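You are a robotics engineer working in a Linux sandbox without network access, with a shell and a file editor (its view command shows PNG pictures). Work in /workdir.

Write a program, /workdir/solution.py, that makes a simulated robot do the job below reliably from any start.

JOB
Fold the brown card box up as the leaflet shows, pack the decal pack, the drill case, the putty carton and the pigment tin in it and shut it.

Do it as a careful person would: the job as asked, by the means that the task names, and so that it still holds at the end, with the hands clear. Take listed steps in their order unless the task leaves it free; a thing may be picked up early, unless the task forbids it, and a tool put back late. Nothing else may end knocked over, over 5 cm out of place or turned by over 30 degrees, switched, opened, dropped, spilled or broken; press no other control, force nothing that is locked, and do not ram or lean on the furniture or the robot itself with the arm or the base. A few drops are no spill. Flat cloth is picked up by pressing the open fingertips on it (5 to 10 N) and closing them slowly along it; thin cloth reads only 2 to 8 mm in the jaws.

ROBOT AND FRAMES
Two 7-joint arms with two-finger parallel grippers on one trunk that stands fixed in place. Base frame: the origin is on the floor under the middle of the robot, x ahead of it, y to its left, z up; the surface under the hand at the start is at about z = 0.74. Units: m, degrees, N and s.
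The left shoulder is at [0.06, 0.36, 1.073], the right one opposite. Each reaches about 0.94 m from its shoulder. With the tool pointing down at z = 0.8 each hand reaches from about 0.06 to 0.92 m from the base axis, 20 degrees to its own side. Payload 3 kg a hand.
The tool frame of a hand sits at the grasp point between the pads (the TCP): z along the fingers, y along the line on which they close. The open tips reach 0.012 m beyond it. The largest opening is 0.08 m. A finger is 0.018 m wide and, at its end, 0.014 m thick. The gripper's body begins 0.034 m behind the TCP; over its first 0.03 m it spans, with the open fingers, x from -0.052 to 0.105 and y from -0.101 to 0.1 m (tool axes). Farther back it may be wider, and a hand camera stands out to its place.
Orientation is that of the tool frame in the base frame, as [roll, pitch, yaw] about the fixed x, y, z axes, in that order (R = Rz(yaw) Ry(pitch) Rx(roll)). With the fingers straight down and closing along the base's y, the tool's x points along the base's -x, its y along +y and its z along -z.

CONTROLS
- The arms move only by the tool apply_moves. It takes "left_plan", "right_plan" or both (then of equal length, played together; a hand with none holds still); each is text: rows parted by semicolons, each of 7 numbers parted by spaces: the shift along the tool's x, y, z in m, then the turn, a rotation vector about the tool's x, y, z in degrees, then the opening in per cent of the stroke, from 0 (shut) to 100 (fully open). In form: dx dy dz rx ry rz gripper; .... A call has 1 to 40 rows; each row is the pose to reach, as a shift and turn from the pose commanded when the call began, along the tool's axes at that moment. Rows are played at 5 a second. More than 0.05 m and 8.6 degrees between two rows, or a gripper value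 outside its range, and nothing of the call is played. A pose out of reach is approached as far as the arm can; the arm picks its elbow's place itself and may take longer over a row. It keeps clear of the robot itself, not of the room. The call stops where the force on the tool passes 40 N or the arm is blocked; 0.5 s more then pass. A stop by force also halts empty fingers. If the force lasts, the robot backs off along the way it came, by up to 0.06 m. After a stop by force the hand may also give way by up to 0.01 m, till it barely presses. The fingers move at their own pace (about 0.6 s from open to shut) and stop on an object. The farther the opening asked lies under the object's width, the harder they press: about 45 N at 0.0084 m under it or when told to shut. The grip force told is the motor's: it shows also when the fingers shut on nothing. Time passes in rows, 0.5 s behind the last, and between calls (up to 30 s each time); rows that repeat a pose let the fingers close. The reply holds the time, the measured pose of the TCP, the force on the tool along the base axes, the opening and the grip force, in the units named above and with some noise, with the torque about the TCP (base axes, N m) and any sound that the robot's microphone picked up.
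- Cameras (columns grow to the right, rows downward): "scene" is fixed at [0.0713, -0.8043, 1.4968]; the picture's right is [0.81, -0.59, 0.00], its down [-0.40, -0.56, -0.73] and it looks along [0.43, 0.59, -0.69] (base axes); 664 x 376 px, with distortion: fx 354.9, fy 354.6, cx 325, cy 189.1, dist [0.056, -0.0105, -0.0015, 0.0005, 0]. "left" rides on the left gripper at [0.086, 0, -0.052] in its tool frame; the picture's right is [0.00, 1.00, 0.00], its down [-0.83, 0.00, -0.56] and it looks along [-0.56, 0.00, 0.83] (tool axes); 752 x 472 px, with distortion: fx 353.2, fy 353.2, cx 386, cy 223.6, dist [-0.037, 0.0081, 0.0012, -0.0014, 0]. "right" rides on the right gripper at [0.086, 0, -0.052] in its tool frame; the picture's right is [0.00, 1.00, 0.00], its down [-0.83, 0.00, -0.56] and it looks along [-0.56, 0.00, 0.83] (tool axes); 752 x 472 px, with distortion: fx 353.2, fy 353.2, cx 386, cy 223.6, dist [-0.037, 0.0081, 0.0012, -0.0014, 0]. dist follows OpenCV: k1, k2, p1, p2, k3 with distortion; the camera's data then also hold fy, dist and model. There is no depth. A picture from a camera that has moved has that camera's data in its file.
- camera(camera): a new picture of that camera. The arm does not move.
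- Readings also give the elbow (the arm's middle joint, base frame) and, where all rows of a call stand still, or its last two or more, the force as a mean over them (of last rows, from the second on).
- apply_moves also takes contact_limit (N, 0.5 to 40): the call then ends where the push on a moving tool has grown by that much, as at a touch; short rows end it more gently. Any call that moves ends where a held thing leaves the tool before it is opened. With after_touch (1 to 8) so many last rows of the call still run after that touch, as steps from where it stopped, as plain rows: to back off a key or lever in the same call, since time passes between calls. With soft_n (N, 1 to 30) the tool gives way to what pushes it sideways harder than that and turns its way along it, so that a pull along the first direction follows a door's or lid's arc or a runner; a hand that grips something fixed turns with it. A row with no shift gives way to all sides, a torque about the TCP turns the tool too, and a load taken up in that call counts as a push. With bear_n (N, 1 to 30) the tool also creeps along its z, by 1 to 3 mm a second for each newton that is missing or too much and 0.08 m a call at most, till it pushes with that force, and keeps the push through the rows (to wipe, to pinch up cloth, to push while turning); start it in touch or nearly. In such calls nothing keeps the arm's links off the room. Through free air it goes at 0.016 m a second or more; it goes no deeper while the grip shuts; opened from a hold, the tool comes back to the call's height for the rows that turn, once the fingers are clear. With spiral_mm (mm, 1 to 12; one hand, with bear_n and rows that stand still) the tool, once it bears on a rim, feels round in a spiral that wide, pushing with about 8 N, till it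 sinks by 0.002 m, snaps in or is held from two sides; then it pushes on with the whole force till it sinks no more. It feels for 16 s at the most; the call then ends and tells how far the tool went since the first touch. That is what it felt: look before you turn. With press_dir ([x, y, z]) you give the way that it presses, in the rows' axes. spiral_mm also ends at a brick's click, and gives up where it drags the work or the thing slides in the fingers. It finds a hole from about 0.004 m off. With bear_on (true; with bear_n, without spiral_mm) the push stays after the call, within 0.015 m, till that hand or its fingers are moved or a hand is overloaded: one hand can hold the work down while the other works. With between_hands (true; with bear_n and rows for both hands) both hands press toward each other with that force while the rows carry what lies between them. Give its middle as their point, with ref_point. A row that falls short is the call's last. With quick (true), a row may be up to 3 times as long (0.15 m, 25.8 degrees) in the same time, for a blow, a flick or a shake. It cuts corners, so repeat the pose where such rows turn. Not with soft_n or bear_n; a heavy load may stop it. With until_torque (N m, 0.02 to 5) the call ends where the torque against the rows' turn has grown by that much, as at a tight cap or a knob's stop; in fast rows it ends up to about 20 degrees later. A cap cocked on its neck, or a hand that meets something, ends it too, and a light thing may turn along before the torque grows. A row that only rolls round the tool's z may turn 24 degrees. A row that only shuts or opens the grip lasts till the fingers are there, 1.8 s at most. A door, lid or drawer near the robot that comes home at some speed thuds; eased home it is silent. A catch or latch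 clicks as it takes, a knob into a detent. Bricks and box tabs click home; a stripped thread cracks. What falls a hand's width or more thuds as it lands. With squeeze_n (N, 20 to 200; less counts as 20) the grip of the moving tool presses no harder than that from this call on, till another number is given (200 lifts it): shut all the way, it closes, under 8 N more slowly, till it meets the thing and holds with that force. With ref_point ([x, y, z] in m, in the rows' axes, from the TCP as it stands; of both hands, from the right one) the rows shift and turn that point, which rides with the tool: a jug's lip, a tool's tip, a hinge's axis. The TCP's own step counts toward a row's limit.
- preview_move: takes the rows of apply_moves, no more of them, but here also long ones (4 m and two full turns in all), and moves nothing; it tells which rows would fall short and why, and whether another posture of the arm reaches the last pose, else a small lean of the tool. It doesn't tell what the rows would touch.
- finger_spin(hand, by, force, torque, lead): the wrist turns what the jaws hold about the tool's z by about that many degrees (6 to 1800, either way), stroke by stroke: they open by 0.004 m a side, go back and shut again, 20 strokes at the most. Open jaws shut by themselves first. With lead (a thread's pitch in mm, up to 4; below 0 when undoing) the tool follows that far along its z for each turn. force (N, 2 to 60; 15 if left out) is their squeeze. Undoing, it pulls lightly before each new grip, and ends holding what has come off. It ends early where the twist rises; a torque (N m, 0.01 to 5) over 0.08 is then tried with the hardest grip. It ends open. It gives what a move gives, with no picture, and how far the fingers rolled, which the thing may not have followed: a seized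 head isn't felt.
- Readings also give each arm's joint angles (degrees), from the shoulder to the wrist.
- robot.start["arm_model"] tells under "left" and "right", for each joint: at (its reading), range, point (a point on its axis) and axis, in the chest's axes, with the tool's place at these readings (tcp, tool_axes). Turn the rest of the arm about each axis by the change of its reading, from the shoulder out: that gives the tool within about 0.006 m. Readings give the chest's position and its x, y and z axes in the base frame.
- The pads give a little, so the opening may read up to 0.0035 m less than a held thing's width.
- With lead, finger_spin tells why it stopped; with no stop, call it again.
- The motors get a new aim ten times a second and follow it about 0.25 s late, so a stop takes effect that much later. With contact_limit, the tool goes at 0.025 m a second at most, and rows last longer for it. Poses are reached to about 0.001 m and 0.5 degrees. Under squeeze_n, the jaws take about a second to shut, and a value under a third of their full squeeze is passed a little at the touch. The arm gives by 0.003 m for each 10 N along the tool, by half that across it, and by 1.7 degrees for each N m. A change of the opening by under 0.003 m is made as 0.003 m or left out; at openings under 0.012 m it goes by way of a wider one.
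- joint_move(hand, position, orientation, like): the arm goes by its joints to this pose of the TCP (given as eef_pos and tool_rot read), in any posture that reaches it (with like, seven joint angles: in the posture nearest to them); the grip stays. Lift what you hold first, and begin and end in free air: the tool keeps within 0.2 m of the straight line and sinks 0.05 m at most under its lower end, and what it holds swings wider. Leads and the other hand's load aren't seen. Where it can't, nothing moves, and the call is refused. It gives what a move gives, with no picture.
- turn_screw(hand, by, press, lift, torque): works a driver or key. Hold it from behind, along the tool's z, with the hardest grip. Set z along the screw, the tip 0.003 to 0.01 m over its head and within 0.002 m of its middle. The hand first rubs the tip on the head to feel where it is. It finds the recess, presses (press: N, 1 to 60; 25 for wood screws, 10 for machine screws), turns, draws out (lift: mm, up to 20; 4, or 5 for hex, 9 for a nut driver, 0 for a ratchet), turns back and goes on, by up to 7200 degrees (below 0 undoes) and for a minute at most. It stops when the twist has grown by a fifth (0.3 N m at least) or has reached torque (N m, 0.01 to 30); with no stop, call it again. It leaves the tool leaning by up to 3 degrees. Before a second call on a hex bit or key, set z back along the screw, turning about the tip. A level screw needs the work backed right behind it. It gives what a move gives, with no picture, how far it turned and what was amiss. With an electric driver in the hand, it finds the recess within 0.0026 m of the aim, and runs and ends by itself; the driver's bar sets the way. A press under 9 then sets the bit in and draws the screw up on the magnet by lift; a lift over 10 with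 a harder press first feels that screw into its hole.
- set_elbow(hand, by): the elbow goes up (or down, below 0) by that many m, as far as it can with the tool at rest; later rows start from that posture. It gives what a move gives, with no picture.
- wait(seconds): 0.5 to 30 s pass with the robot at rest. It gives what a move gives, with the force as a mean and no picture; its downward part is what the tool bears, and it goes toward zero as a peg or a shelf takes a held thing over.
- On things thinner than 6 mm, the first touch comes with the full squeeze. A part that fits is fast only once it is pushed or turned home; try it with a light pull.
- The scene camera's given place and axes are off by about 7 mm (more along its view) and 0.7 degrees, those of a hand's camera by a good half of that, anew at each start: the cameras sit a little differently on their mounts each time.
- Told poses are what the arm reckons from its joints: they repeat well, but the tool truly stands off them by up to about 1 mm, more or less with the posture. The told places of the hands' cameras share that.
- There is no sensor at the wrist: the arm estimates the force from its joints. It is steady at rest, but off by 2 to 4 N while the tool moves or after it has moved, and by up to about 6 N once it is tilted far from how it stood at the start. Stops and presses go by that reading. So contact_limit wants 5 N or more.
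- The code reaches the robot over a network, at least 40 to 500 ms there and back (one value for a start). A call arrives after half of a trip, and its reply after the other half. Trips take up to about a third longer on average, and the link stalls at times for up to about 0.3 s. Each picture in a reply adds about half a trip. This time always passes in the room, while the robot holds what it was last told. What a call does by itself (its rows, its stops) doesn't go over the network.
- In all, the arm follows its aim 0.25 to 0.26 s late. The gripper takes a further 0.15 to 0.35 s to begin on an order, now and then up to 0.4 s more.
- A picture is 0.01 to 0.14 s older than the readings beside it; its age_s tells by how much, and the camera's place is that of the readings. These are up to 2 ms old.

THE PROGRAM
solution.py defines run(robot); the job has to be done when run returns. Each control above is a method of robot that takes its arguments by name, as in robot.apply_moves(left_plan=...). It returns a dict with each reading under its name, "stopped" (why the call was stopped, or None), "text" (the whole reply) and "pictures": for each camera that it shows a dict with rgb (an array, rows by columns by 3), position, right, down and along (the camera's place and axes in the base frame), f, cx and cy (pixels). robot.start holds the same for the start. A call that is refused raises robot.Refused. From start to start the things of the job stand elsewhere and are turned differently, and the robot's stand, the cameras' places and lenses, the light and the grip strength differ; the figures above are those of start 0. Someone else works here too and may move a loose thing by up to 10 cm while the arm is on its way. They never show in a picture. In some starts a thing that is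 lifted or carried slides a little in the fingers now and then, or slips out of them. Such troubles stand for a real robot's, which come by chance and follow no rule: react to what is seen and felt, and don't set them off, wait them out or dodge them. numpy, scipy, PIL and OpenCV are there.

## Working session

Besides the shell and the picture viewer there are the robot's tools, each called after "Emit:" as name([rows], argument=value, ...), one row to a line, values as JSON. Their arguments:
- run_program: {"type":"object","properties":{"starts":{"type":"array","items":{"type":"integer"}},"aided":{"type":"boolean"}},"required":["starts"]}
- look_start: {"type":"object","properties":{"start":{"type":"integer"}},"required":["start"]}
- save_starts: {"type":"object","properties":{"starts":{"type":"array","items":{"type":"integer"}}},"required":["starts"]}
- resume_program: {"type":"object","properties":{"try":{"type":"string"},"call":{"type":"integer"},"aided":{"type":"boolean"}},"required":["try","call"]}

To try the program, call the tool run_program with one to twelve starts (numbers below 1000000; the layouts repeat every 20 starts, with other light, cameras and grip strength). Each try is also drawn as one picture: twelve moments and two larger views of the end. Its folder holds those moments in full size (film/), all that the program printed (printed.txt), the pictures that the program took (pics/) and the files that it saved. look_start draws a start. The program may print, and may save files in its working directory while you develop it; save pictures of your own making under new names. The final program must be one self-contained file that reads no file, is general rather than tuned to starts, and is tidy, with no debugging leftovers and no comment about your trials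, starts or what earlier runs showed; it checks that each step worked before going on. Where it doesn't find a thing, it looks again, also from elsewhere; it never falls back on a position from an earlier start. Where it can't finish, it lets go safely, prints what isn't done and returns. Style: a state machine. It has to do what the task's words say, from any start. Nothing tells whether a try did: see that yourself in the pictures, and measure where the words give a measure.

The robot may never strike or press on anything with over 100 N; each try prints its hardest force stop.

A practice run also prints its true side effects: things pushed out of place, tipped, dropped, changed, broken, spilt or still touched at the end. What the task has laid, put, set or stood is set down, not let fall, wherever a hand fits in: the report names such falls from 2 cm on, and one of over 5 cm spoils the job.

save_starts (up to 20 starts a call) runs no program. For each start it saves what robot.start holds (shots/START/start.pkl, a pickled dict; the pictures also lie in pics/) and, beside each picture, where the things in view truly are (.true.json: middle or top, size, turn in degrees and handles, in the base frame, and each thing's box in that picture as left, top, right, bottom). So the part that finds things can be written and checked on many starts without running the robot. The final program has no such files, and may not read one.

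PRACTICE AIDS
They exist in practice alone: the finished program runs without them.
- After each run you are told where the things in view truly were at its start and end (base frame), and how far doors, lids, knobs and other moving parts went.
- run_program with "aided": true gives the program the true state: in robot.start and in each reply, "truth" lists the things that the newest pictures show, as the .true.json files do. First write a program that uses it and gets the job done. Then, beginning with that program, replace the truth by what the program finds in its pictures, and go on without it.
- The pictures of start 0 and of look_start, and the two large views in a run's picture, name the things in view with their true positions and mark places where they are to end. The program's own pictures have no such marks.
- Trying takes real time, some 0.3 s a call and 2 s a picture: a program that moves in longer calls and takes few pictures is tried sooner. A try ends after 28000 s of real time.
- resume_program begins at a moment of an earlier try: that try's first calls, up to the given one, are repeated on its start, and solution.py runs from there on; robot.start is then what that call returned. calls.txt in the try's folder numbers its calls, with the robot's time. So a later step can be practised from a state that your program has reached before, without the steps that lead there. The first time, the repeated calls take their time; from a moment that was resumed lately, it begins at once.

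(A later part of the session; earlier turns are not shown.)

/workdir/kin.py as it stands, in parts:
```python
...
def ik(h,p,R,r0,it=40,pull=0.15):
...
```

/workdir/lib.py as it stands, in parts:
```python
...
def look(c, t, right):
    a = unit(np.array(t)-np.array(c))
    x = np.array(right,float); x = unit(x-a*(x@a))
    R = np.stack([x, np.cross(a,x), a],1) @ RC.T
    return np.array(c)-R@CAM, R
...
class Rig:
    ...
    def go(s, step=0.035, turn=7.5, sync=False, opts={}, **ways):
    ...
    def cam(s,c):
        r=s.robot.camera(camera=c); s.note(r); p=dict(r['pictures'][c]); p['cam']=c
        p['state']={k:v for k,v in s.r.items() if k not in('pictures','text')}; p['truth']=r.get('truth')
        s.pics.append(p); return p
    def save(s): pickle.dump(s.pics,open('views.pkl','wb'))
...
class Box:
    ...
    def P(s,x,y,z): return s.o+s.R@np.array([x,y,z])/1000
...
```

View /workdir/v/a.png

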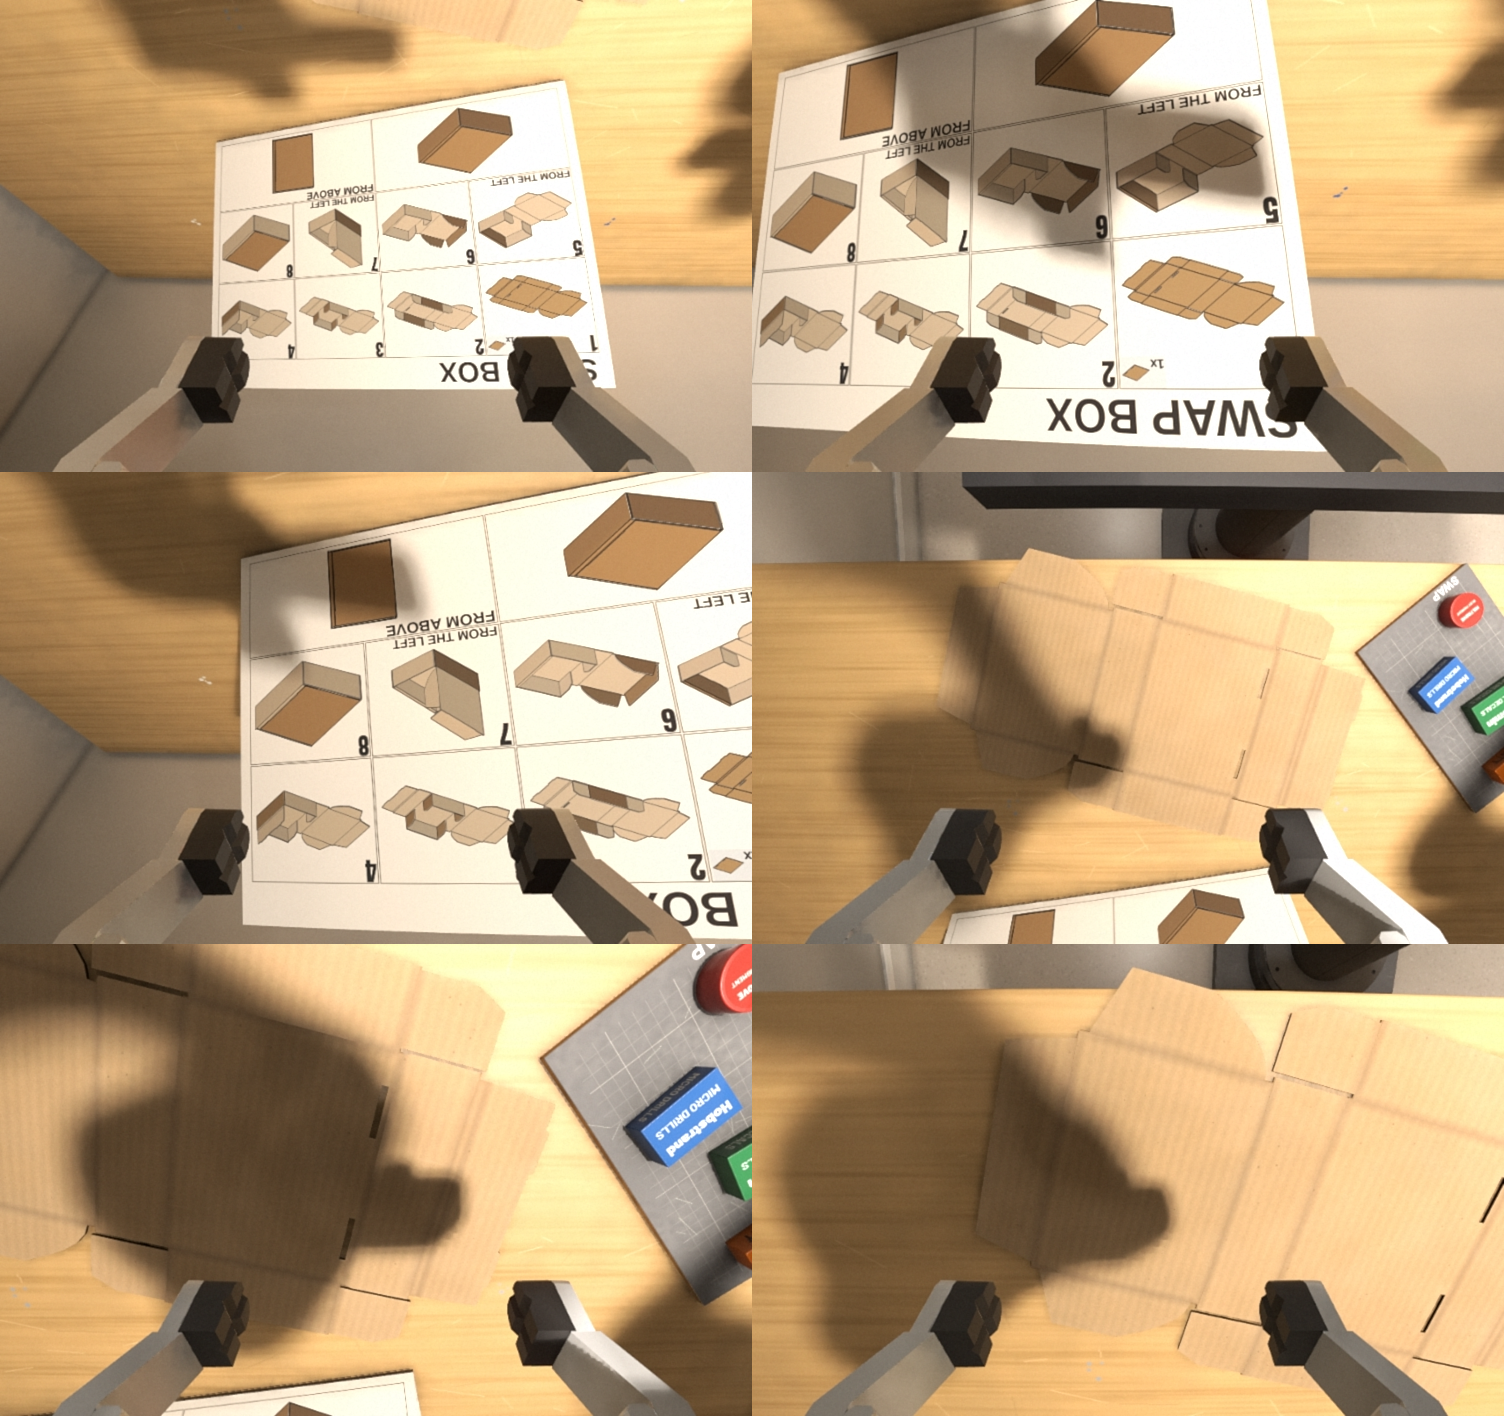

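```bash
cd /workdir && cat mk.sh && cat > e6.py <<'EOF'
def run(robot):
    g=Rig(robot)
    g.go(right=[look((0.47,-0.25,1.27),(0.47,-0.25,0.74),(0,1,0))+(100,)],left=[look((0.47,0.2,1.27),(0.47,0.2,0.74),(0,1,0))+(100,)],sync=True,step=0.045,turn=8.3)
    g.cam('right'); g.cam('left'); g.cam('scene')
    t=g.T['brown card box']; B=Box(t['centre'],t['yaw'])
    c=B.P(0,40,0); b=np.array(g.T['supplies board']['centre'])
    g.go(right=[look(c+(0,0,0.36),c,(0,1,0))+(100,)],left=[look(b+(0,0.05,0.36),b,(0,1,0))+(100,)],sync=True,step=0.045,turn=8.3)
    g.cam('right'); g.cam('left')
    c=B.P(0,0,0)
    g.go(right=[look((0.40,-0.5,1.2),c,(-1,0,0))+(100,)],sync=True,step=0.045,turn=8.3)
    g.go(left=[look(c+(0,0.10,0.34),c,(1,0,0))+(100,)],sync=True,step=0.045,turn=8.3)
    g.cam('right'); g.cam('left')
    print(g.r['time_s'])
    g.save()
EOF
./mk.sh e6.py; python3 - <<'EOF'
from lib import *
import kin
for h,p in (('right',look((0.47,-0.25,1.27),(0.47,-0.25,0.74),(0,1,0))),('right',look((0.40,-0.5,1.2),(0.45,-0.2,0.74),(-1,0,0))),('left',look((0.45,-0.1,1.08),(0.45,-0.2,0.74),(1,0,0))),('left',look((0.69,-0.11,1.08),(0.69,-0.21,0.74),(1,0,0))),('right',look((0.42,-0.26,1.1),(0.42,-0.26,0.74),(0,1,0)))):
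    print(h,p[0],p[1][:,0],p[1][:,2],kin.ik(h,*p,[5,7,2,116,0,55,8]))
EOF
```

```text
#!/bin/sh
cat lib.py $1 > solution.py
right [ 0.5119 -0.25    1.1787] [-0.8271  0.      0.5621] [-0.5621  0.     -0.8271] (array([  6.8108,   5.6502,   3.9617,  93.7257,   6.2471, 114.2158,  11.7152]), np.float64(5.7563364765732456e-08))
right [ 0.4083 -0.4152  1.1467] [-0.051  -0.9986  0.017 ] [ 0.075  -0.0208 -0.997 ] (array([  5.5324, -41.5747, -11.4719, 145.5718,  -9.0036,  71.2392, -87.9165]), np.float64(3.204384640226186e-06))
left [ 0.45   -0.166   1.0042] [0.     0.9521 0.3058] [ 0.      0.3058 -0.9521] (array([ 37.0924,  34.2113,  25.7805,  80.7272, -22.8192,  84.73  , -23.6595]), np.float64(5.1267294873149284e-05))
left [ 0.69   -0.176   1.0042] [0.     0.9521 0.3058] [ 0.      0.3058 -0.9521] (array([ 45.7734,  62.9346,  -4.7504,  30.0563,  -8.1408,  98.658 , -47.2005]), np.float64(0.07640793802636925))
right [ 0.4619 -0.26    1.0087] [-0.8271  0.      0.5621] [-0.5621  0.     -0.8271] (array([  6.8479,   2.2013,   4.143 , 123.4742,   6.021 ,  88.0393,   9.0055]), np.float64(4.7154492453936226e-06))
```

```bash
cd /workdir && sed -i 's/look(c+(0,0.10,0.34),c,(1,0,0))/look(c+(-0.02,0.21,0.31),c,(1,0,0))/; s/look((0.40,-0.5,1.2),c,(-1,0,0))/look(c+(0,-0.27,0.33),c,(-1,0,0))/' e6.py && ./mk.sh e6.py
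```

```text
(no output)
```

Emit:
run_program(starts=[0,1,2,3,4,5,6,7,8,9], aided=true)

```text
start 0: the program crashed; ended at 3 s after 4 calls; force stops 0; side effects: none; picture: runs/015_start0/film.png
truly, at the start (base frame, m): brown card box middle [0.416, -0.226, 0.741], turned 166.0 degrees; decal pack middle [0.406, 0.125, 0.756], turned -54.0 degrees; brown card box inside top [0.415, -0.227, 0.743], turned 166.0 degrees; drill case middle [0.383, 0.053, 0.756], turned -45.0 degrees; putty carton middle [0.464, 0.162, 0.757], turned -47.0 degrees; pigment tin middle [0.299, 0.068, 0.757], turned -50.0 degrees; box leaflet middle [0.741, -0.312, 0.873], turned -81.0 degrees; brown card box left side middle [0.53, -0.255, 0.741], turned to -0.0 degrees (shut 90.0, open 0.0); brown card box left back ear middle [0.506, -0.349, 0.741], turned to 0.0 degrees (shut 90.0, open 0.0); brown card box left front ear middle [0.554, -0.16, 0.741], turned to -0.0 degrees (shut 90.0, open 0.0); folded blue t-shirt middle [0.687, 0.341, 0.771], turned -89.0 degrees; folded blue t-shirt middle [0.697, 0.345, 0.75], turned -91.0 degrees; brown card box left lid wing middle [0.472, -0.44, 0.741], turned to 0.0 degrees (shut 90.0, open 0.0); brown card box back wall middle [0.392, -0.321, 0.741], turned to -0.0 degrees (shut 90.0, open 0.0); brown card box front wall middle [0.44, -0.13, 0.741], turned to -0.0 degrees (shut 90.0, open 0.0); brown card box wall top middle [0.447, -0.101, 0.741], turned to -0.0 degrees (shut 90.0, open 0.0)
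truly, at the end (base frame, m): brown card box middle [0.416, -0.226, 0.741], turned 166.0 degrees; decal pack middle [0.406, 0.125, 0.756], turned -54.0 degrees; brown card box inside top [0.415, -0.227, 0.743], turned 166.0 degrees; drill case middle [0.383, 0.053, 0.756], turned -45.0 degrees; putty carton middle [0.464, 0.162, 0.757], turned -47.0 degrees; pigment tin middle [0.299, 0.068, 0.757], turned -50.0 degrees; box leaflet middle [0.741, -0.312, 0.873], turned -81.0 degrees; brown card box left side middle [0.53, -0.255, 0.741], turned to -0.0 degrees (shut 90.0, open 0.0); brown card box left front ear middle [0.554, -0.16, 0.741], turned to -0.0 degrees (shut 90.0, open 0.0); brown card box left back ear middle [0.506, -0.349, 0.741], turned to 0.0 degrees (shut 90.0, open 0.0)
truly, parts that move: brown card box left side turns from 90 (shut) to 0 (open) degrees: -0 at the start, -0 to -0 on the way, -0 at the end; brown card box left back ear turns from 90 (shut) to 0 (open) degrees: 0 at the start, 0 to 0 on the way, 0 at the end; brown card box left front ear turns from 90 (shut) to 0 (open) degrees: -0 at the start, -0 to -0 on the way, -0 at the end; brown card box left lid wing turns from 90 (shut) to 0 (open) degrees: 0 at the start, 0 to 0 on the way, 0 at the end; brown card box back wall turns from 90 (shut) to 0 (open) degrees: -0 at the start, -0 to -0 on the way, -0 at the end; brown card box front wall turns from 90 (shut) to 0 (open) degrees: -0 at the start, -0 to -0 on the way, -0 at the end; brown card box wall top turns from 90 (shut) to 0 (open) degrees: -0 at the start, -0 to -0 on the way, -0 at the end
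Traceback (most recent call last):
  File "solution.py", line 96, in run
    c=B.P(0,40,0); b=np.array(g.T['supplies board']['centre'])
                              ~~~^^^^^^^^^^^^^^^^^^
KeyError: 'supplies board'

start 1: the program ran to its end; ended at 13 s after 11 calls; force stops 0; side effects: none; picture: runs/015_start1/film.png
truly, at the start (base frame, m): brown card box middle [0.464, -0.259, 0.741], turned -153.0 degrees; decal pack middle [0.507, 0.065, 0.756], turned -101.0 degrees; brown card box inside top [0.464, -0.261, 0.743], turned -153.0 degrees; drill case middle [0.439, 0.033, 0.756], turned -92.0 degrees; putty carton middle [0.574, 0.047, 0.757], turned -94.0 degrees; pigment tin middle [0.392, 0.104, 0.757], turned -97.0 degrees; supplies board middle [0.482, 0.058, 0.744], turned -97.0 degrees; brown card box front wall middle [0.42, -0.171, 0.741], turned to -0.0 degrees (shut 90.0, open 0.0); folded blue t-shirt middle [0.737, 0.34, 0.771], turned -89.0 degrees; brown card box wall top middle [0.406, -0.145, 0.741], turned to -0.0 degrees (shut 90.0, open 0.0); brown card box left side middle [0.569, -0.207, 0.741], turned to -0.0 degrees (shut 90.0, open 0.0); brown card box back wall middle [0.508, -0.347, 0.741], turned to -0.0 degrees (shut 90.0, open 0.0); brown card box left front ear middle [0.526, -0.119, 0.741], turned to -0.0 degrees (shut 90.0, open 0.0); brown card box right side middle [0.358, -0.312, 0.741], turned to -0.0 degrees (shut 90.0, open 0.0); brown card box inner wall middle [0.393, -0.118, 0.741], turned to -0.0 degrees (shut 90.0, open 0.0); folded blue t-shirt middle [0.747, 0.344, 0.75], turned -91.0 degrees
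truly, at the end (base frame, m): brown card box middle [0.464, -0.259, 0.741], turned -153.0 degrees; decal pack middle [0.507, 0.065, 0.756], turned -101.0 degrees; brown card box inside top [0.464, -0.261, 0.743], turned -153.0 degrees; drill case middle [0.439, 0.033, 0.756], turned -92.0 degrees; putty carton middle [0.574, 0.047, 0.757], turned -94.0 degrees; pigment tin middle [0.392, 0.104, 0.757], turned -97.0 degrees; brown card box wall top middle [0.406, -0.145, 0.741], turned to -0.0 degrees (shut 90.0, open 0.0); brown card box front wall middle [0.42, -0.171, 0.741], turned to -0.0 degrees (shut 90.0, open 0.0); brown card box inner wall middle [0.393, -0.118, 0.741], turned to -0.0 degrees (shut 90.0, open 0.0); brown card box left front ear middle [0.526, -0.119, 0.741], turned to -0.0 degrees (shut 90.0, open 0.0); brown card box right lid wing middle [0.455, -0.481, 0.741], turned to 0.0 degrees (shut 90.0, open 0.0); brown card box left side middle [0.569, -0.207, 0.741], turned to -0.0 degrees (shut 90.0, open 0.0); brown card box right back ear middle [0.402, -0.399, 0.741], turned to 0.0 degrees (shut 90.0, open 0.0); brown card box lid middle [0.549, -0.43, 0.741], turned to 0.0 degrees (shut 90.0, open 0.0); brown card box back wall middle [0.508, -0.347, 0.741], turned to -0.0 degrees (shut 90.0, open 0.0); brown card box right front ear middle [0.315, -0.225, 0.741], turned to -0.0 degrees (shut 90.0, open 0.0)
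truly, parts that move: brown card box front wall turns from 90 (shut) to 0 (open) degrees: -0 at the start, -0 to -0 on the way, -0 at the end; brown card box wall top turns from 90 (shut) to 0 (open) degrees: -0 at the start, -0 to -0 on the way, -0 at the end; brown card box left side turns from 90 (shut) to 0 (open) degrees: -0 at the start, -0 to -0 on the way, -0 at the end; brown card box back wall turns from 90 (shut) to 0 (open) degrees: -0 at the start, -0 to -0 on the way, -0 at the end; brown card box left front ear turns from 90 (shut) to 0 (open) degrees: -0 at the start, -0 to -0 on the way, -0 at the end; brown card box right side turns from 90 (shut) to 0 (open) degrees: -0 at the start, -0 to -0 on the way, -0 at the end; brown card box inner wall turns from 90 (shut) to 0 (open) degrees: -0 at the start, -0 to -0 on the way, -0 at the end; brown card box left back ear turns from 90 (shut) to 0 (open) degrees: 0 at the start, 0 to 0 on the way, 0 at the end
12.4

start 2: the program ran to its end; ended at 10 s after 11 calls; force stops 0; side effects: none; picture: runs/015_start2/film.png
truly, at the start (base frame, m): brown card box middle [0.481, -0.178, 0.741], turned 160.0 degrees; decal pack middle [0.484, 0.257, 0.756], turned 29.0 degrees; brown card box inside top [0.48, -0.179, 0.743], turned 160.0 degrees; drill case middle [0.553, 0.224, 0.756], turned 38.0 degrees; putty carton middle [0.456, 0.319, 0.757], turned 36.0 degrees; pigment tin middle [0.528, 0.143, 0.757], turned 33.0 degrees; brown card box left side middle [0.592, -0.218, 0.741], turned to -0.0 degrees (shut 90.0, open 0.0); brown card box left front ear middle [0.625, -0.126, 0.741], turned to -0.0 degrees (shut 90.0, open 0.0); brown card box left back ear middle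 [0.559, -0.309, 0.741], turned to 0.0 degrees (shut 90.0, open 0.0); box leaflet middle [0.815, -0.153, 0.873], turned -90.0 degrees; brown card box front wall middle [0.514, -0.085, 0.741], turned to -0.0 degrees (shut 90.0, open 0.0); brown card box back wall middle [0.448, -0.27, 0.741], turned to -0.0 degrees (shut 90.0, open 0.0); brown card box wall top middle [0.524, -0.057, 0.741], turned to -0.0 degrees (shut 90.0, open 0.0); brown card box inner wall middle [0.534, -0.029, 0.741], turned to -0.0 degrees (shut 90.0, open 0.0); supplies board middle [0.506, 0.242, 0.744], turned 33.0 degrees; brown card box left lid wing middle [0.516, -0.397, 0.741], turned to 0.0 degrees (shut 90.0, open 0.0)
truly, at the end (base frame, m): brown card box middle [0.481, -0.178, 0.741], turned 160.0 degrees; decal pack middle [0.484, 0.257, 0.756], turned 29.0 degrees; brown card box inside top [0.48, -0.179, 0.743], turned 160.0 degrees; drill case middle [0.553, 0.224, 0.756], turned 38.0 degrees; putty carton middle [0.456, 0.319, 0.757], turned 36.0 degrees; pigment tin middle [0.528, 0.143, 0.757], turned 33.0 degrees; brown card box front wall middle [0.514, -0.085, 0.741], turned to -0.0 degrees (shut 90.0, open 0.0); brown card box wall top middle [0.524, -0.057, 0.741], turned to -0.0 degrees (shut 90.0, open 0.0); brown card box right front ear middle [0.403, -0.046, 0.741], turned to -0.0 degrees (shut 90.0, open 0.0); brown card box inner wall middle [0.534, -0.029, 0.741], turned to -0.0 degrees (shut 90.0, open 0.0); brown card box right side middle [0.37, -0.138, 0.741], turned to -0.0 degrees (shut 90.0, open 0.0); brown card box left lid wing middle [0.516, -0.397, 0.741], turned to 0.0 degrees (shut 90.0, open 0.0); brown card box lid middle [0.416, -0.358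, 0.741], turned to -0.0 degrees (shut 90.0, open 0.0); brown card box left back ear middle [0.559, -0.309, 0.741], turned to 0.0 degrees (shut 90.0, open 0.0); brown card box back wall middle [0.448, -0.27, 0.741], turned to -0.0 degrees (shut 90.0, open 0.0); brown card box left front ear middle [0.625, -0.126, 0.741], turned to -0.0 degrees (shut 90.0, open 0.0)
truly, parts that move: brown card box left side turns from 90 (shut) to 0 (open) degrees: -0 at the start, -0 to -0 on the way, -0 at the end; brown card box left front ear turns from 90 (shut) to 0 (open) degrees: -0 at the start, -0 to -0 on the way, -0 at the end; brown card box left back ear turns from 90 (shut) to 0 (open) degrees: 0 at the start, 0 to 0 on the way, 0 at the end; brown card box front wall turns from 90 (shut) to 0 (open) degrees: -0 at the start, -0 to -0 on the way, -0 at the end; brown card box back wall turns from 90 (shut) to 0 (open) degrees: -0 at the start, -0 to -0 on the way, -0 at the end; brown card box wall top turns from 90 (shut) to 0 (open) degrees: -0 at the start, -0 to -0 on the way, -0 at the end; brown card box inner wall turns from 90 (shut) to 0 (open) degrees: -0 at the start, -0 to -0 on the way, -0 at the end; brown card box left lid wing turns from 90 (shut) to 0 (open) degrees: 0 at the start, 0 to 0 on the way, 0 at the end
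9.9

start 3: the program crashed; ended at 2 s after 4 calls; force stops 0; side effects: none; picture: runs/015_start3/film.png
truly, at the start (base frame, m): brown card box middle [0.437, -0.297, 0.741], turned -8.0 degrees; decal pack middle [0.392, 0.14, 0.756], turned 168.0 degrees; brown card box inside top [0.437, -0.295, 0.743], turned -8.0 degrees; drill case middle [0.362, 0.209, 0.756], turned 177.0 degrees; putty carton middle [0.373, 0.074, 0.757], turned 175.0 degrees; pigment tin middle [0.434, 0.254, 0.757], turned 172.0 degrees; brown card box right back ear middle [0.568, -0.218, 0.741], turned to 0.0 degrees (shut 90.0, open 0.0); folded blue t-shirt middle [0.687, 0.341, 0.771], turned -89.0 degrees; brown card box back wall middle [0.451, -0.2, 0.741], turned to -0.0 degrees (shut 90.0, open 0.0); brown card box right lid wing middle [0.571, -0.121, 0.741], turned to 0.0 degrees (shut 90.0, open 0.0); brown card box lid middle [0.465, -0.108, 0.741], turned to 0.0 degrees (shut 90.0, open 0.0); brown card box right side middle [0.553, -0.314, 0.741], turned to -0.0 degrees (shut 90.0, open 0.0); folded blue t-shirt middle [0.697, 0.345, 0.75], turned -91.0 degrees; brown card box lid flap middle [0.478, -0.02, 0.741], turned to 0.0 degrees (shut 90.0, open 0.0); box leaflet middle [0.8, -0.192, 0.873], turned -82.0 degrees; brown card box left back ear middle [0.334, -0.183, 0.741], turned to 0.0 degrees (shut 90.0, open 0.0)
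truly, at the end (base frame, m): brown card box middle [0.437, -0.297, 0.741], turned -8.0 degrees; decal pack middle [0.392, 0.14, 0.756], turned 168.0 degrees; brown card box inside top [0.437, -0.295, 0.743], turned -8.0 degrees; drill case middle [0.362, 0.209, 0.756], turned 177.0 degrees; putty carton middle [0.373, 0.074, 0.757], turned 175.0 degrees; pigment tin middle [0.434, 0.254, 0.757], turned 172.0 degrees; brown card box right back ear middle [0.568, -0.218, 0.741], turned to 0.0 degrees (shut 90.0, open 0.0); brown card box right side middle [0.553, -0.314, 0.741], turned to -0.0 degrees (shut 90.0, open 0.0); brown card box back wall middle [0.451, -0.2, 0.741], turned to -0.0 degrees (shut 90.0, open 0.0)
truly, parts that move: brown card box right back ear turns from 90 (shut) to 0 (open) degrees: 0 at the start, 0 to 0 on the way, 0 at the end; brown card box back wall turns from 90 (shut) to 0 (open) degrees: -0 at the start, -0 to -0 on the way, -0 at the end; brown card box right lid wing turns from 90 (shut) to 0 (open) degrees: 0 at the start, 0 to 0 on the way, 0 at the end; brown card box lid turns from 90 (shut) to 0 (open) degrees: 0 at the start, 0 to 0 on the way, 0 at the end; brown card box right side turns from 90 (shut) to 0 (open) degrees: -0 at the start, -0 to -0 on the way, -0 at the end; brown card box lid flap turns from 90 (shut) to 0 (open) degrees: 0 at the start, 0 to 0 on the way, 0 at the end; brown card box left back ear turns from 90 (shut) to 0 (open) degrees: 0 at the start, 0 to 0 on the way, 0 at the end
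Traceback (most recent call last):
  File "solution.py", line 96, in run
    c=B.P(0,40,0); b=np.array(g.T['supplies board']['centre'])
                              ~~~^^^^^^^^^^^^^^^^^^
KeyError: 'supplies board'

start 4: the program ran to its end; ended at 11 s after 11 calls; force stops 0; side effects: none; picture: runs/015_start4/film.png
truly, at the start (base frame, m): brown card box middle [0.448, -0.187, 0.741], turned 165.0 degrees; decal pack middle [0.62, 0.138, 0.756], turned -90.0 degrees; brown card box inside top [0.447, -0.189, 0.743], turned 165.0 degrees; drill case middle [0.559, 0.093, 0.756], turned -81.0 degrees; putty carton middle [0.689, 0.133, 0.757], turned -83.0 degrees; pigment tin middle [0.5, 0.154, 0.757], turned -86.0 degrees; brown card box left side middle [0.562, -0.217, 0.741], turned to -0.0 degrees (shut 90.0, open 0.0); brown card box left back ear middle [0.537, -0.311, 0.741], turned to 0.0 degrees (shut 90.0, open 0.0); brown card box back wall middle [0.423, -0.282, 0.741], turned to -0.0 degrees (shut 90.0, open 0.0); box leaflet middle [0.779, -0.271, 0.873], turned -77.0 degrees; brown card box left front ear middle [0.587, -0.123, 0.741], turned to -0.0 degrees (shut 90.0, open 0.0); brown card box left lid wing middle [0.502, -0.402, 0.741], turned to 0.0 degrees (shut 90.0, open 0.0); supplies board middle [0.597, 0.126, 0.744], turned -86.0 degrees; brown card box front wall middle [0.473, -0.092, 0.741], turned to -0.0 degrees (shut 90.0, open 0.0); brown card box lid middle [0.399, -0.372, 0.741], turned to -0.0 degrees (shut 90.0, open 0.0); brown card box wall top middle [0.48, -0.063, 0.741], turned to -0.0 degrees (shut 90.0, open 0.0)
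truly, at the end (base frame, m): brown card box middle [0.448, -0.187, 0.741], turned 165.0 degrees; decal pack middle [0.62, 0.138, 0.756], turned -90.0 degrees; brown card box inside top [0.447, -0.189, 0.743], turned 165.0 degrees; drill case middle [0.559, 0.093, 0.756], turned -81.0 degrees; putty carton middle [0.689, 0.133, 0.757], turned -83.0 degrees; pigment tin middle [0.5, 0.154, 0.757], turned -86.0 degrees; brown card box wall top middle [0.48, -0.063, 0.741], turned to -0.0 degrees (shut 90.0, open 0.0); brown card box front wall middle [0.473, -0.092, 0.741], turned to -0.0 degrees (shut 90.0, open 0.0); brown card box inner wall middle [0.488, -0.035, 0.741], turned to 0.0 degrees (shut 90.0, open 0.0); brown card box right front ear middle [0.358, -0.063, 0.741], turned to -0.0 degrees (shut 90.0, open 0.0); brown card box lid middle [0.399, -0.372, 0.741], turned to -0.0 degrees (shut 90.0, open 0.0); brown card box right side middle [0.333, -0.157, 0.741], turned to -0.0 degrees (shut 90.0, open 0.0); brown card box left lid wing middle [0.502, -0.402, 0.741], turned to 0.0 degrees (shut 90.0, open 0.0); brown card box back wall middle [0.423, -0.282, 0.741], turned to -0.0 degrees (shut 90.0, open 0.0); brown card box left back ear middle [0.537, -0.311, 0.741], turned to 0.0 degrees (shut 90.0, open 0.0); brown card box left front ear middle [0.587, -0.123, 0.741], turned to -0.0 degrees (shut 90.0, open 0.0)
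truly, parts that move: brown card box left side turns from 90 (shut) to 0 (open) degrees: -0 at the start, -0 to -0 on the way, -0 at the end; brown card box left back ear turns from 90 (shut) to 0 (open) degrees: 0 at the start, 0 to 0 on the way, 0 at the end; brown card box back wall turns from 90 (shut) to 0 (open) degrees: -0 at the start, -0 to -0 on the way, -0 at the end; brown card box left front ear turns from 90 (shut) to 0 (open) degrees: -0 at the start, -0 to -0 on the way, -0 at the end; brown card box left lid wing turns from 90 (shut) to 0 (open) degrees: 0 at the start, 0 to 0 on the way, 0 at the end; brown card box front wall turns from 90 (shut) to 0 (open) degrees: -0 at the start, -0 to -0 on the way, -0 at the end; brown card box lid turns from 90 (shut) to 0 (open) degrees: -0 at the start, -0 to -0 on the way, -0 at the end; brown card box wall top turns from 90 (shut) to 0 (open) degrees: -0 at the start, -0 to -0 on the way, -0 at the end
10.5

start 5: the program ran to its end; ended at 10 s after 11 calls; force stops 0; side effects: none; picture: runs/015_start5/film.png
truly, at the start (base frame, m): brown card box middle [0.502, -0.159, 0.741], turned 161.0 degrees; decal pack middle [0.487, 0.15, 0.756], turned -72.0 degrees; brown card box inside top [0.502, -0.161, 0.743], turned 161.0 degrees; drill case middle [0.442, 0.089, 0.756], turned -63.0 degrees; putty carton middle [0.554, 0.165, 0.757], turned -65.0 degrees; pigment tin middle [0.367, 0.129, 0.757], turned -68.0 degrees; brown card box left side middle [0.614, -0.198, 0.741], turned to -0.0 degrees (shut 90.0, open 0.0); brown card box left back ear middle [0.582, -0.29, 0.741], turned to 0.0 degrees (shut 90.0, open 0.0); brown card box left front ear middle [0.646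, -0.105, 0.741], turned to -0.0 degrees (shut 90.0, open 0.0); box leaflet middle [0.792, -0.078, 0.873], turned -74.0 degrees; brown card box back wall middle [0.47, -0.252, 0.741], turned to -0.0 degrees (shut 90.0, open 0.0); brown card box left lid wing middle [0.54, -0.378, 0.741], turned to 0.0 degrees (shut 90.0, open 0.0); brown card box front wall middle [0.534, -0.066, 0.741], turned to -0.0 degrees (shut 90.0, open 0.0); brown card box wall top middle [0.544, -0.038, 0.741], turned to -0.0 degrees (shut 90.0, open 0.0); brown card box lid middle [0.44, -0.34, 0.741], turned to 0.0 degrees (shut 90.0, open 0.0); supplies board middle [0.468, 0.132, 0.744], turned -68.0 degrees
truly, at the end (base frame, m): brown card box middle [0.502, -0.159, 0.741], turned 161.0 degrees; decal pack middle [0.487, 0.15, 0.756], turned -72.0 degrees; brown card box inside top [0.502, -0.161, 0.743], turned 161.0 degrees; drill case middle [0.442, 0.089, 0.756], turned -63.0 degrees; putty carton middle [0.554, 0.165, 0.757], turned -65.0 degrees; pigment tin middle [0.367, 0.129, 0.757], turned -68.0 degrees; brown card box front wall middle [0.534, -0.066, 0.741], turned to -0.0 degrees (shut 90.0, open 0.0); brown card box wall top middle [0.544, -0.038, 0.741], turned to -0.0 degrees (shut 90.0, open 0.0); brown card box right front ear middle [0.423, -0.028, 0.741], turned to -0.0 degrees (shut 90.0, open 0.0); brown card box inner wall middle [0.554, -0.01, 0.741], turned to -0.0 degrees (shut 90.0, open 0.0); brown card box right side middle [0.391, -0.12, 0.741], turned to -0.0 degrees (shut 90.0, open 0.0); brown card box left lid wing middle [0.54, -0.378, 0.741], turned to 0.0 degrees (shut 90.0, open 0.0); brown card box lid middle [0.44, -0.34, 0.741], turned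 to 0.0 degrees (shut 90.0, open 0.0); brown card box back wall middle [0.47, -0.252, 0.741], turned to -0.0 degrees (shut 90.0, open 0.0); brown card box left back ear middle [0.582, -0.29, 0.741], turned to 0.0 degrees (shut 90.0, open 0.0); supplies board middle [0.468, 0.132, 0.744], turned -68.0 degrees
truly, parts that move: brown card box left side turns from 90 (shut) to 0 (open) degrees: -0 at the start, -0 to -0 on the way, -0 at the end; brown card box left back ear turns from 90 (shut) to 0 (open) degrees: 0 at the start, 0 to 0 on the way, 0 at the end; brown card box left front ear turns from 90 (shut) to 0 (open) degrees: -0 at the start, -0 to -0 on the way, -0 at the end; brown card box back wall turns from 90 (shut) to 0 (open) degrees: -0 at the start, -0 to -0 on the way, -0 at the end; brown card box left lid wing turns from 90 (shut) to 0 (open) degrees: 0 at the start, 0 to 0 on the way, 0 at the end; brown card box front wall turns from 90 (shut) to 0 (open) degrees: -0 at the start, -0 to -0 on the way, -0 at the end; brown card box wall top turns from 90 (shut) to 0 (open) degrees: -0 at the start, -0 to -0 on the way, -0 at the end; brown card box lid turns from 90 (shut) to 0 (open) degrees: 0 at the start, 0 to 0 on the way, 0 at the end
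9.5

start 6: the program ran to its end; ended at 11 s after 11 calls; force stops 0; side effects: none; picture: runs/015_start6/film.png
truly, at the start (base frame, m): brown card box middle [0.51, -0.171, 0.741], turned -178.0 degrees; decal pack middle [0.425, 0.103, 0.756], turned 85.0 degrees; brown card box inside top [0.51, -0.173, 0.743], turned -178.0 degrees; drill case middle [0.49, 0.142, 0.756], turned 94.0 degrees; putty carton middle [0.357, 0.115, 0.757], turned 92.0 degrees; pigment tin middle [0.543, 0.076, 0.757], turned 89.0 degrees; brown card box back wall middle [0.514, -0.269, 0.741], turned to -0.0 degrees (shut 90.0, open 0.0); brown card box lid middle [0.517, -0.362, 0.741], turned to 0.0 degrees (shut 90.0, open 0.0); brown card box left back ear middle [0.631, -0.264, 0.741], turned to 0.0 degrees (shut 90.0, open 0.0); brown card box left lid wing middle [0.624, -0.361, 0.741], turned to 0.0 degrees (shut 90.0, open 0.0); supplies board middle [0.449, 0.113, 0.744], turned 89.0 degrees; brown card box left side middle [0.628, -0.166, 0.741], turned to -0.0 degrees (shut 90.0, open 0.0); brown card box lid flap middle [0.521, -0.451, 0.741], turned to 0.0 degrees (shut 90.0, open 0.0); brown card box right back ear middle [0.396, -0.273, 0.741], turned to 0.0 degrees (shut 90.0, open 0.0); brown card box right lid wing middle [0.411, -0.37, 0.741], turned to 0.0 degrees (shut 90.0, open 0.0); box leaflet middle [0.82, -0.217, 0.873], turned -81.0 degrees
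truly, at the end (base frame, m): brown card box middle [0.51, -0.171, 0.741], turned -178.0 degrees; decal pack middle [0.425, 0.103, 0.756], turned 85.0 degrees; brown card box inside top [0.51, -0.173, 0.743], turned -178.0 degrees; drill case middle [0.49, 0.142, 0.756], turned 94.0 degrees; putty carton middle [0.357, 0.115, 0.757], turned 92.0 degrees; pigment tin middle [0.543, 0.076, 0.757], turned 89.0 degrees; brown card box wall top middle [0.505, -0.043, 0.741], turned to -0.0 degrees (shut 90.0, open 0.0); brown card box front wall middle [0.506, -0.073, 0.741], turned to -0.0 degrees (shut 90.0, open 0.0); brown card box inner wall middle [0.503, -0.014, 0.741], turned to -0.0 degrees (shut 90.0, open 0.0); brown card box right front ear middle [0.388, -0.078, 0.741], turned to -0.0 degrees (shut 90.0, open 0.0); brown card box lid middle [0.517, -0.362, 0.741], turned to 0.0 degrees (shut 90.0, open 0.0); brown card box left front ear middle [0.624, -0.069, 0.741], turned to -0.0 degrees (shut 90.0, open 0.0); brown card box back wall middle [0.514, -0.269, 0.741], turned to -0.0 degrees (shut 90.0, open 0.0); brown card box lid flap middle [0.521, -0.451, 0.741], turned to 0.0 degrees (shut 90.0, open 0.0); brown card box right lid wing middle [0.411, -0.37, 0.741], turned to 0.0 degrees (shut 90.0, open 0.0); supplies board middle [0.449, 0.113, 0.744], turned 89.0 degrees
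truly, parts that move: brown card box back wall turns from 90 (shut) to 0 (open) degrees: -0 at the start, -0 to -0 on the way, -0 at the end; brown card box lid turns from 90 (shut) to 0 (open) degrees: 0 at the start, 0 to 0 on the way, 0 at the end; brown card box left back ear turns from 90 (shut) to 0 (open) degrees: 0 at the start, 0 to 0 on the way, 0 at the end; brown card box left lid wing turns from 90 (shut) to 0 (open) degrees: 0 at the start, 0 to 0 on the way, 0 at the end; brown card box left side turns from 90 (shut) to 0 (open) degrees: -0 at the start, -0 to -0 on the way, -0 at the end; brown card box lid flap turns from 90 (shut) to 0 (open) degrees: 0 at the start, 0 to 0 on the way, 0 at the end; brown card box right back ear turns from 90 (shut) to 0 (open) degrees: 0 at the start, 0 to 0 on the way, 0 at the end; brown card box right lid wing turns from 90 (shut) to 0 (open) degrees: 0 at the start, 0 to 0 on the way, 0 at the end
10.5

start 7: the program ran to its end; ended at 13 s after 11 calls; force stops 0; side effects: none; picture: runs/015_start7/film.png
truly, at the start (base frame, m): brown card box middle [0.478, -0.149, 0.741], turned -168.0 degrees; decal pack middle [0.415, 0.249, 0.756], turned 1.0 degrees; brown card box inside top [0.478, -0.15, 0.743], turned -168.0 degrees; drill case middle [0.461, 0.189, 0.756], turned 10.0 degrees; putty carton middle [0.419, 0.317, 0.757], turned 8.0 degrees; pigment tin middle [0.401, 0.128, 0.757], turned 5.0 degrees; brown card box left side middle [0.593, -0.124, 0.741], turned to -0.0 degrees (shut 90.0, open 0.0); brown card box front wall middle [0.457, -0.052, 0.741], turned to -0.0 degrees (shut 90.0, open 0.0); brown card box back wall middle [0.498, -0.245, 0.741], turned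 to -0.0 degrees (shut 90.0, open 0.0); brown card box left front ear middle [0.572, -0.028, 0.741], turned to -0.0 degrees (shut 90.0, open 0.0); brown card box wall top middle [0.451, -0.023, 0.741], turned to -0.0 degrees (shut 90.0, open 0.0); brown card box left back ear middle [0.613, -0.219, 0.741], turned to 0.0 degrees (shut 90.0, open 0.0); brown card box right side middle [0.362, -0.173, 0.741], turned to -0.0 degrees (shut 90.0, open 0.0); brown card box inner wall middle [0.445, 0.006, 0.741], turned to -0.0 degrees (shut 90.0, open 0.0); brown card box right front ear middle [0.342, -0.078, 0.741], turned to -0.0 degrees (shut 90.0, open 0.0); brown card box right back ear middle [0.383, -0.269, 0.741], turned to 0.0 degrees (shut 90.0, open 0.0)
truly, at the end (base frame, m): brown card box middle [0.478, -0.149, 0.741], turned -168.0 degrees; decal pack middle [0.415, 0.249, 0.756], turned 1.0 degrees; brown card box inside top [0.478, -0.15, 0.743], turned -168.0 degrees; drill case middle [0.461, 0.189, 0.756], turned 10.0 degrees; putty carton middle [0.419, 0.317, 0.757], turned 8.0 degrees; pigment tin middle [0.401, 0.128, 0.757], turned 5.0 degrees; brown card box wall top middle [0.451, -0.023, 0.741], turned to -0.0 degrees (shut 90.0, open 0.0); brown card box front wall middle [0.457, -0.052, 0.741], turned to -0.0 degrees (shut 90.0, open 0.0); brown card box inner wall middle [0.445, 0.006, 0.741], turned to -0.0 degrees (shut 90.0, open 0.0); brown card box left front ear middle [0.572, -0.028, 0.741], turned to -0.0 degrees (shut 90.0, open 0.0); brown card box lid middle [0.518, -0.336, 0.741], turned to 0.0 degrees (shut 90.0, open 0.0); brown card box right front ear middle [0.342, -0.078, 0.741], turned to -0.0 degrees (shut 90.0, open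 0.0); brown card box right lid wing middle [0.414, -0.361, 0.741], turned to 0.0 degrees (shut 90.0, open 0.0); brown card box back wall middle [0.498, -0.245, 0.741], turned to -0.0 degrees (shut 90.0, open 0.0); brown card box left side middle [0.593, -0.124, 0.741], turned to -0.0 degrees (shut 90.0, open 0.0); brown card box lid flap middle [0.536, -0.422, 0.741], turned to 0.0 degrees (shut 90.0, open 0.0)
truly, parts that move: brown card box left side turns from 90 (shut) to 0 (open) degrees: -0 at the start, -0 to -0 on the way, -0 at the end; brown card box front wall turns from 90 (shut) to 0 (open) degrees: -0 at the start, -0 to -0 on the way, -0 at the end; brown card box back wall turns from 90 (shut) to 0 (open) degrees: -0 at the start, -0 to -0 on the way, -0 at the end; brown card box left front ear turns from 90 (shut) to 0 (open) degrees: -0 at the start, -0 to -0 on the way, -0 at the end; brown card box wall top turns from 90 (shut) to 0 (open) degrees: -0 at the start, -0 to -0 on the way, -0 at the end; brown card box left back ear turns from 90 (shut) to 0 (open) degrees: 0 at the start, 0 to 0 on the way, 0 at the end; brown card box right side turns from 90 (shut) to 0 (open) degrees: -0 at the start, -0 to -0 on the way, -0 at the end; brown card box inner wall turns from 90 (shut) to 0 (open) degrees: -0 at the start, -0 to -0 on the way, -0 at the end
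12.6

start 8: the program ran to its end; ended at 11 s after 11 calls; force stops 0; side effects: none; picture: runs/015_start8/film.png
truly, at the start (base frame, m): brown card box middle [0.523, -0.211, 0.741], turned -160.0 degrees; decal pack middle [0.538, 0.168, 0.756], turned -95.0 degrees; brown card box inside top [0.524, -0.213, 0.743], turned -160.0 degrees; drill case middle [0.473, 0.129, 0.756], turned -86.0 degrees; putty carton middle [0.606, 0.156, 0.757], turned -88.0 degrees; pigment tin middle [0.419, 0.195, 0.757], turned -91.0 degrees; supplies board middle [0.514, 0.158, 0.744], turned -91.0 degrees; brown card box left side middle [0.634, -0.171, 0.741], turned to -0.0 degrees (shut 90.0, open 0.0); brown card box left back ear middle [0.667, -0.262, 0.741], turned to 0.0 degrees (shut 90.0, open 0.0); brown card box back wall middle [0.557, -0.304, 0.741], turned to -0.0 degrees (shut 90.0, open 0.0); box leaflet middle [0.831, -0.121, 0.873], turned -77.0 degrees; brown card box left front ear middle [0.6, -0.079, 0.741], turned to -0.0 degrees (shut 90.0, open 0.0); brown card box front wall middle [0.489, -0.119, 0.741], turned to -0.0 degrees (shut 90.0, open 0.0); folded blue t-shirt middle [0.737, 0.391, 0.771], turned -89.0 degrees; brown card box left lid wing middle [0.691, -0.357, 0.741], turned to 0.0 degrees (shut 90.0, open 0.0); brown card box wall top middle [0.479, -0.091, 0.741], turned to -0.0 degrees (shut 90.0, open 0.0)
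truly, at the end (base frame, m): brown card box middle [0.523, -0.211, 0.741], turned -160.0 degrees; decal pack middle [0.538, 0.168, 0.756], turned -95.0 degrees; brown card box inside top [0.524, -0.213, 0.743], turned -160.0 degrees; drill case middle [0.473, 0.129, 0.756], turned -86.0 degrees; putty carton middle [0.606, 0.156, 0.757], turned -88.0 degrees; pigment tin middle [0.419, 0.195, 0.757], turned -91.0 degrees; brown card box wall top middle [0.479, -0.091, 0.741], turned to -0.0 degrees (shut 90.0, open 0.0); brown card box front wall middle [0.489, -0.119, 0.741], turned to -0.0 degrees (shut 90.0, open 0.0); brown card box inner wall middle [0.468, -0.064, 0.741], turned to -0.0 degrees (shut 90.0, open 0.0); brown card box left front ear middle [0.6, -0.079, 0.741], turned to -0.0 degrees (shut 90.0, open 0.0); brown card box right lid wing middle [0.49, -0.431, 0.741], turned to 0.0 degrees (shut 90.0, open 0.0); brown card box lid middle [0.589, -0.391, 0.741], turned to 0.0 degrees (shut 90.0, open 0.0); brown card box right front ear middle [0.378, -0.161, 0.741], turned to -0.0 degrees (shut 90.0, open 0.0); brown card box left side middle [0.634, -0.171, 0.741], turned to -0.0 degrees (shut 90.0, open 0.0); brown card box right back ear middle [0.446, -0.344, 0.741], turned to 0.0 degrees (shut 90.0, open 0.0); brown card box back wall middle [0.557, -0.304, 0.741], turned to -0.0 degrees (shut 90.0, open 0.0)
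truly, parts that move: brown card box left side turns from 90 (shut) to 0 (open) degrees: -0 at the start, -0 to -0 on the way, -0 at the end; brown card box left back ear turns from 90 (shut) to 0 (open) degrees: 0 at the start, 0 to 0 on the way, 0 at the end; brown card box back wall turns from 90 (shut) to 0 (open) degrees: -0 at the start, -0 to -0 on the way, -0 at the end; brown card box left front ear turns from 90 (shut) to 0 (open) degrees: -0 at the start, -0 to -0 on the way, -0 at the end; brown card box front wall turns from 90 (shut) to 0 (open) degrees: -0 at the start, -0 to -0 on the way, -0 at the end; brown card box left lid wing turns from 90 (shut) to 0 (open) degrees: 0 at the start, 0 to 0 on the way, 0 at the end; brown card box wall top turns from 90 (shut) to 0 (open) degrees: -0 at the start, -0 to -0 on the way, -0 at the end; brown card box right side turns from 90 (shut) to 0 (open) degrees: -0 at the start, -0 to -0 on the way, -0 at the end
10.4

start 9: the program ran to its end; ended at 13 s after 11 calls; force stops 0; side effects: none; picture: runs/015_start9/film.png
truly, at the start (base frame, m): brown card box middle [0.402, -0.03, 0.741], turned -156.0 degrees; decal pack middle [0.448, 0.274, 0.756], turned 166.0 degrees; brown card box inside top [0.402, -0.032, 0.743], turned -156.0 degrees; drill case middle [0.42, 0.345, 0.756], turned 175.0 degrees; putty carton middle [0.426, 0.209, 0.757], turned 173.0 degrees; pigment tin middle [0.494, 0.387, 0.757], turned 170.0 degrees; box leaflet middle [0.745, -0.15, 0.873], turned -99.0 degrees; folded blue t-shirt middle [0.687, 0.49, 0.771], turned -89.0 degrees; folded blue t-shirt middle [0.697, 0.494, 0.75], turned -91.0 degrees; brown card box left back ear middle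 [0.549, -0.071, 0.741], turned to 0.0 degrees (shut 90.0, open 0.0); supplies board middle [0.442, 0.3, 0.744], turned 170.0 degrees; brown card box left lid wing middle [0.579, -0.164, 0.741], turned to 0.0 degrees (shut 90.0, open 0.0); brown card box left side middle [0.509, 0.018, 0.741], turned to -0.0 degrees (shut 90.0, open 0.0); brown card box back wall middle [0.442, -0.12, 0.741], turned to -0.0 degrees (shut 90.0, open 0.0); brown card box lid middle [0.48, -0.205, 0.741], turned to 0.0 degrees (shut 90.0, open 0.0); brown card box left front ear middle [0.469, 0.107, 0.741], turned to -0.0 degrees (shut 90.0, open 0.0)
truly, at the end (base frame, m): brown card box middle [0.402, -0.03, 0.741], turned -156.0 degrees; decal pack middle [0.448, 0.274, 0.756], turned 166.0 degrees; brown card box inside top [0.402, -0.032, 0.743], turned -156.0 degrees; drill case middle [0.42, 0.345, 0.756], turned 175.0 degrees; putty carton middle [0.426, 0.209, 0.757], turned 173.0 degrees; pigment tin middle [0.494, 0.387, 0.757], turned 170.0 degrees; brown card box wall top middle [0.349, 0.087, 0.741], turned to -0.0 degrees (shut 90.0, open 0.0); brown card box front wall middle [0.361, 0.06, 0.741], turned to -0.0 degrees (shut 90.0, open 0.0); brown card box inner wall middle [0.337, 0.114, 0.741], turned to -0.0 degrees (shut 90.0, open 0.0); brown card box left front ear middle [0.469, 0.107, 0.741], turned to -0.0 degrees (shut 90.0, open 0.0); brown card box right lid wing middle [0.384, -0.251, 0.741], turned to 0.0 degrees (shut 90.0, open 0.0); brown card box left side middle [0.509, 0.018, 0.741], turned to -0.0 degrees (shut 90.0, open 0.0); brown card box lid middle [0.48, -0.205, 0.741], turned to 0.0 degrees (shut 90.0, open 0.0); brown card box right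 back ear middle [0.334, -0.167, 0.741], turned to 0.0 degrees (shut 90.0, open 0.0); brown card box right front ear middle [0.254, 0.011, 0.741], turned to -0.0 degrees (shut 90.0, open 0.0); brown card box back wall middle [0.442, -0.12, 0.741], turned to -0.0 degrees (shut 90.0, open 0.0)
truly, parts that move: brown card box left back ear turns from 90 (shut) to 0 (open) degrees: 0 at the start, 0 to 0 on the way, 0 at the end; brown card box left lid wing turns from 90 (shut) to 0 (open) degrees: 0 at the start, 0 to 0 on the way, 0 at the end; brown card box left side turns from 90 (shut) to 0 (open) degrees: -0 at the start, -0 to -0 on the way, -0 at the end; brown card box back wall turns from 90 (shut) to 0 (open) degrees: -0 at the start, -0 to -0 on the way, -0 at the end; brown card box lid turns from 90 (shut) to 0 (open) degrees: 0 at the start, 0 to 0 on the way, 0 at the end; brown card box left front ear turns from 90 (shut) to 0 (open) degrees: -0 at the start, -0 to -0 on the way, -0 at the end; brown card box lid flap turns from 90 (shut) to 0 (open) degrees: 0 at the start, 0 to 0 on the way, 0 at the end; brown card box right back ear turns from 90 (shut) to 0 (open) degrees: 0 at the start, 0 to 0 on the way, 0 at the end
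12.6
```

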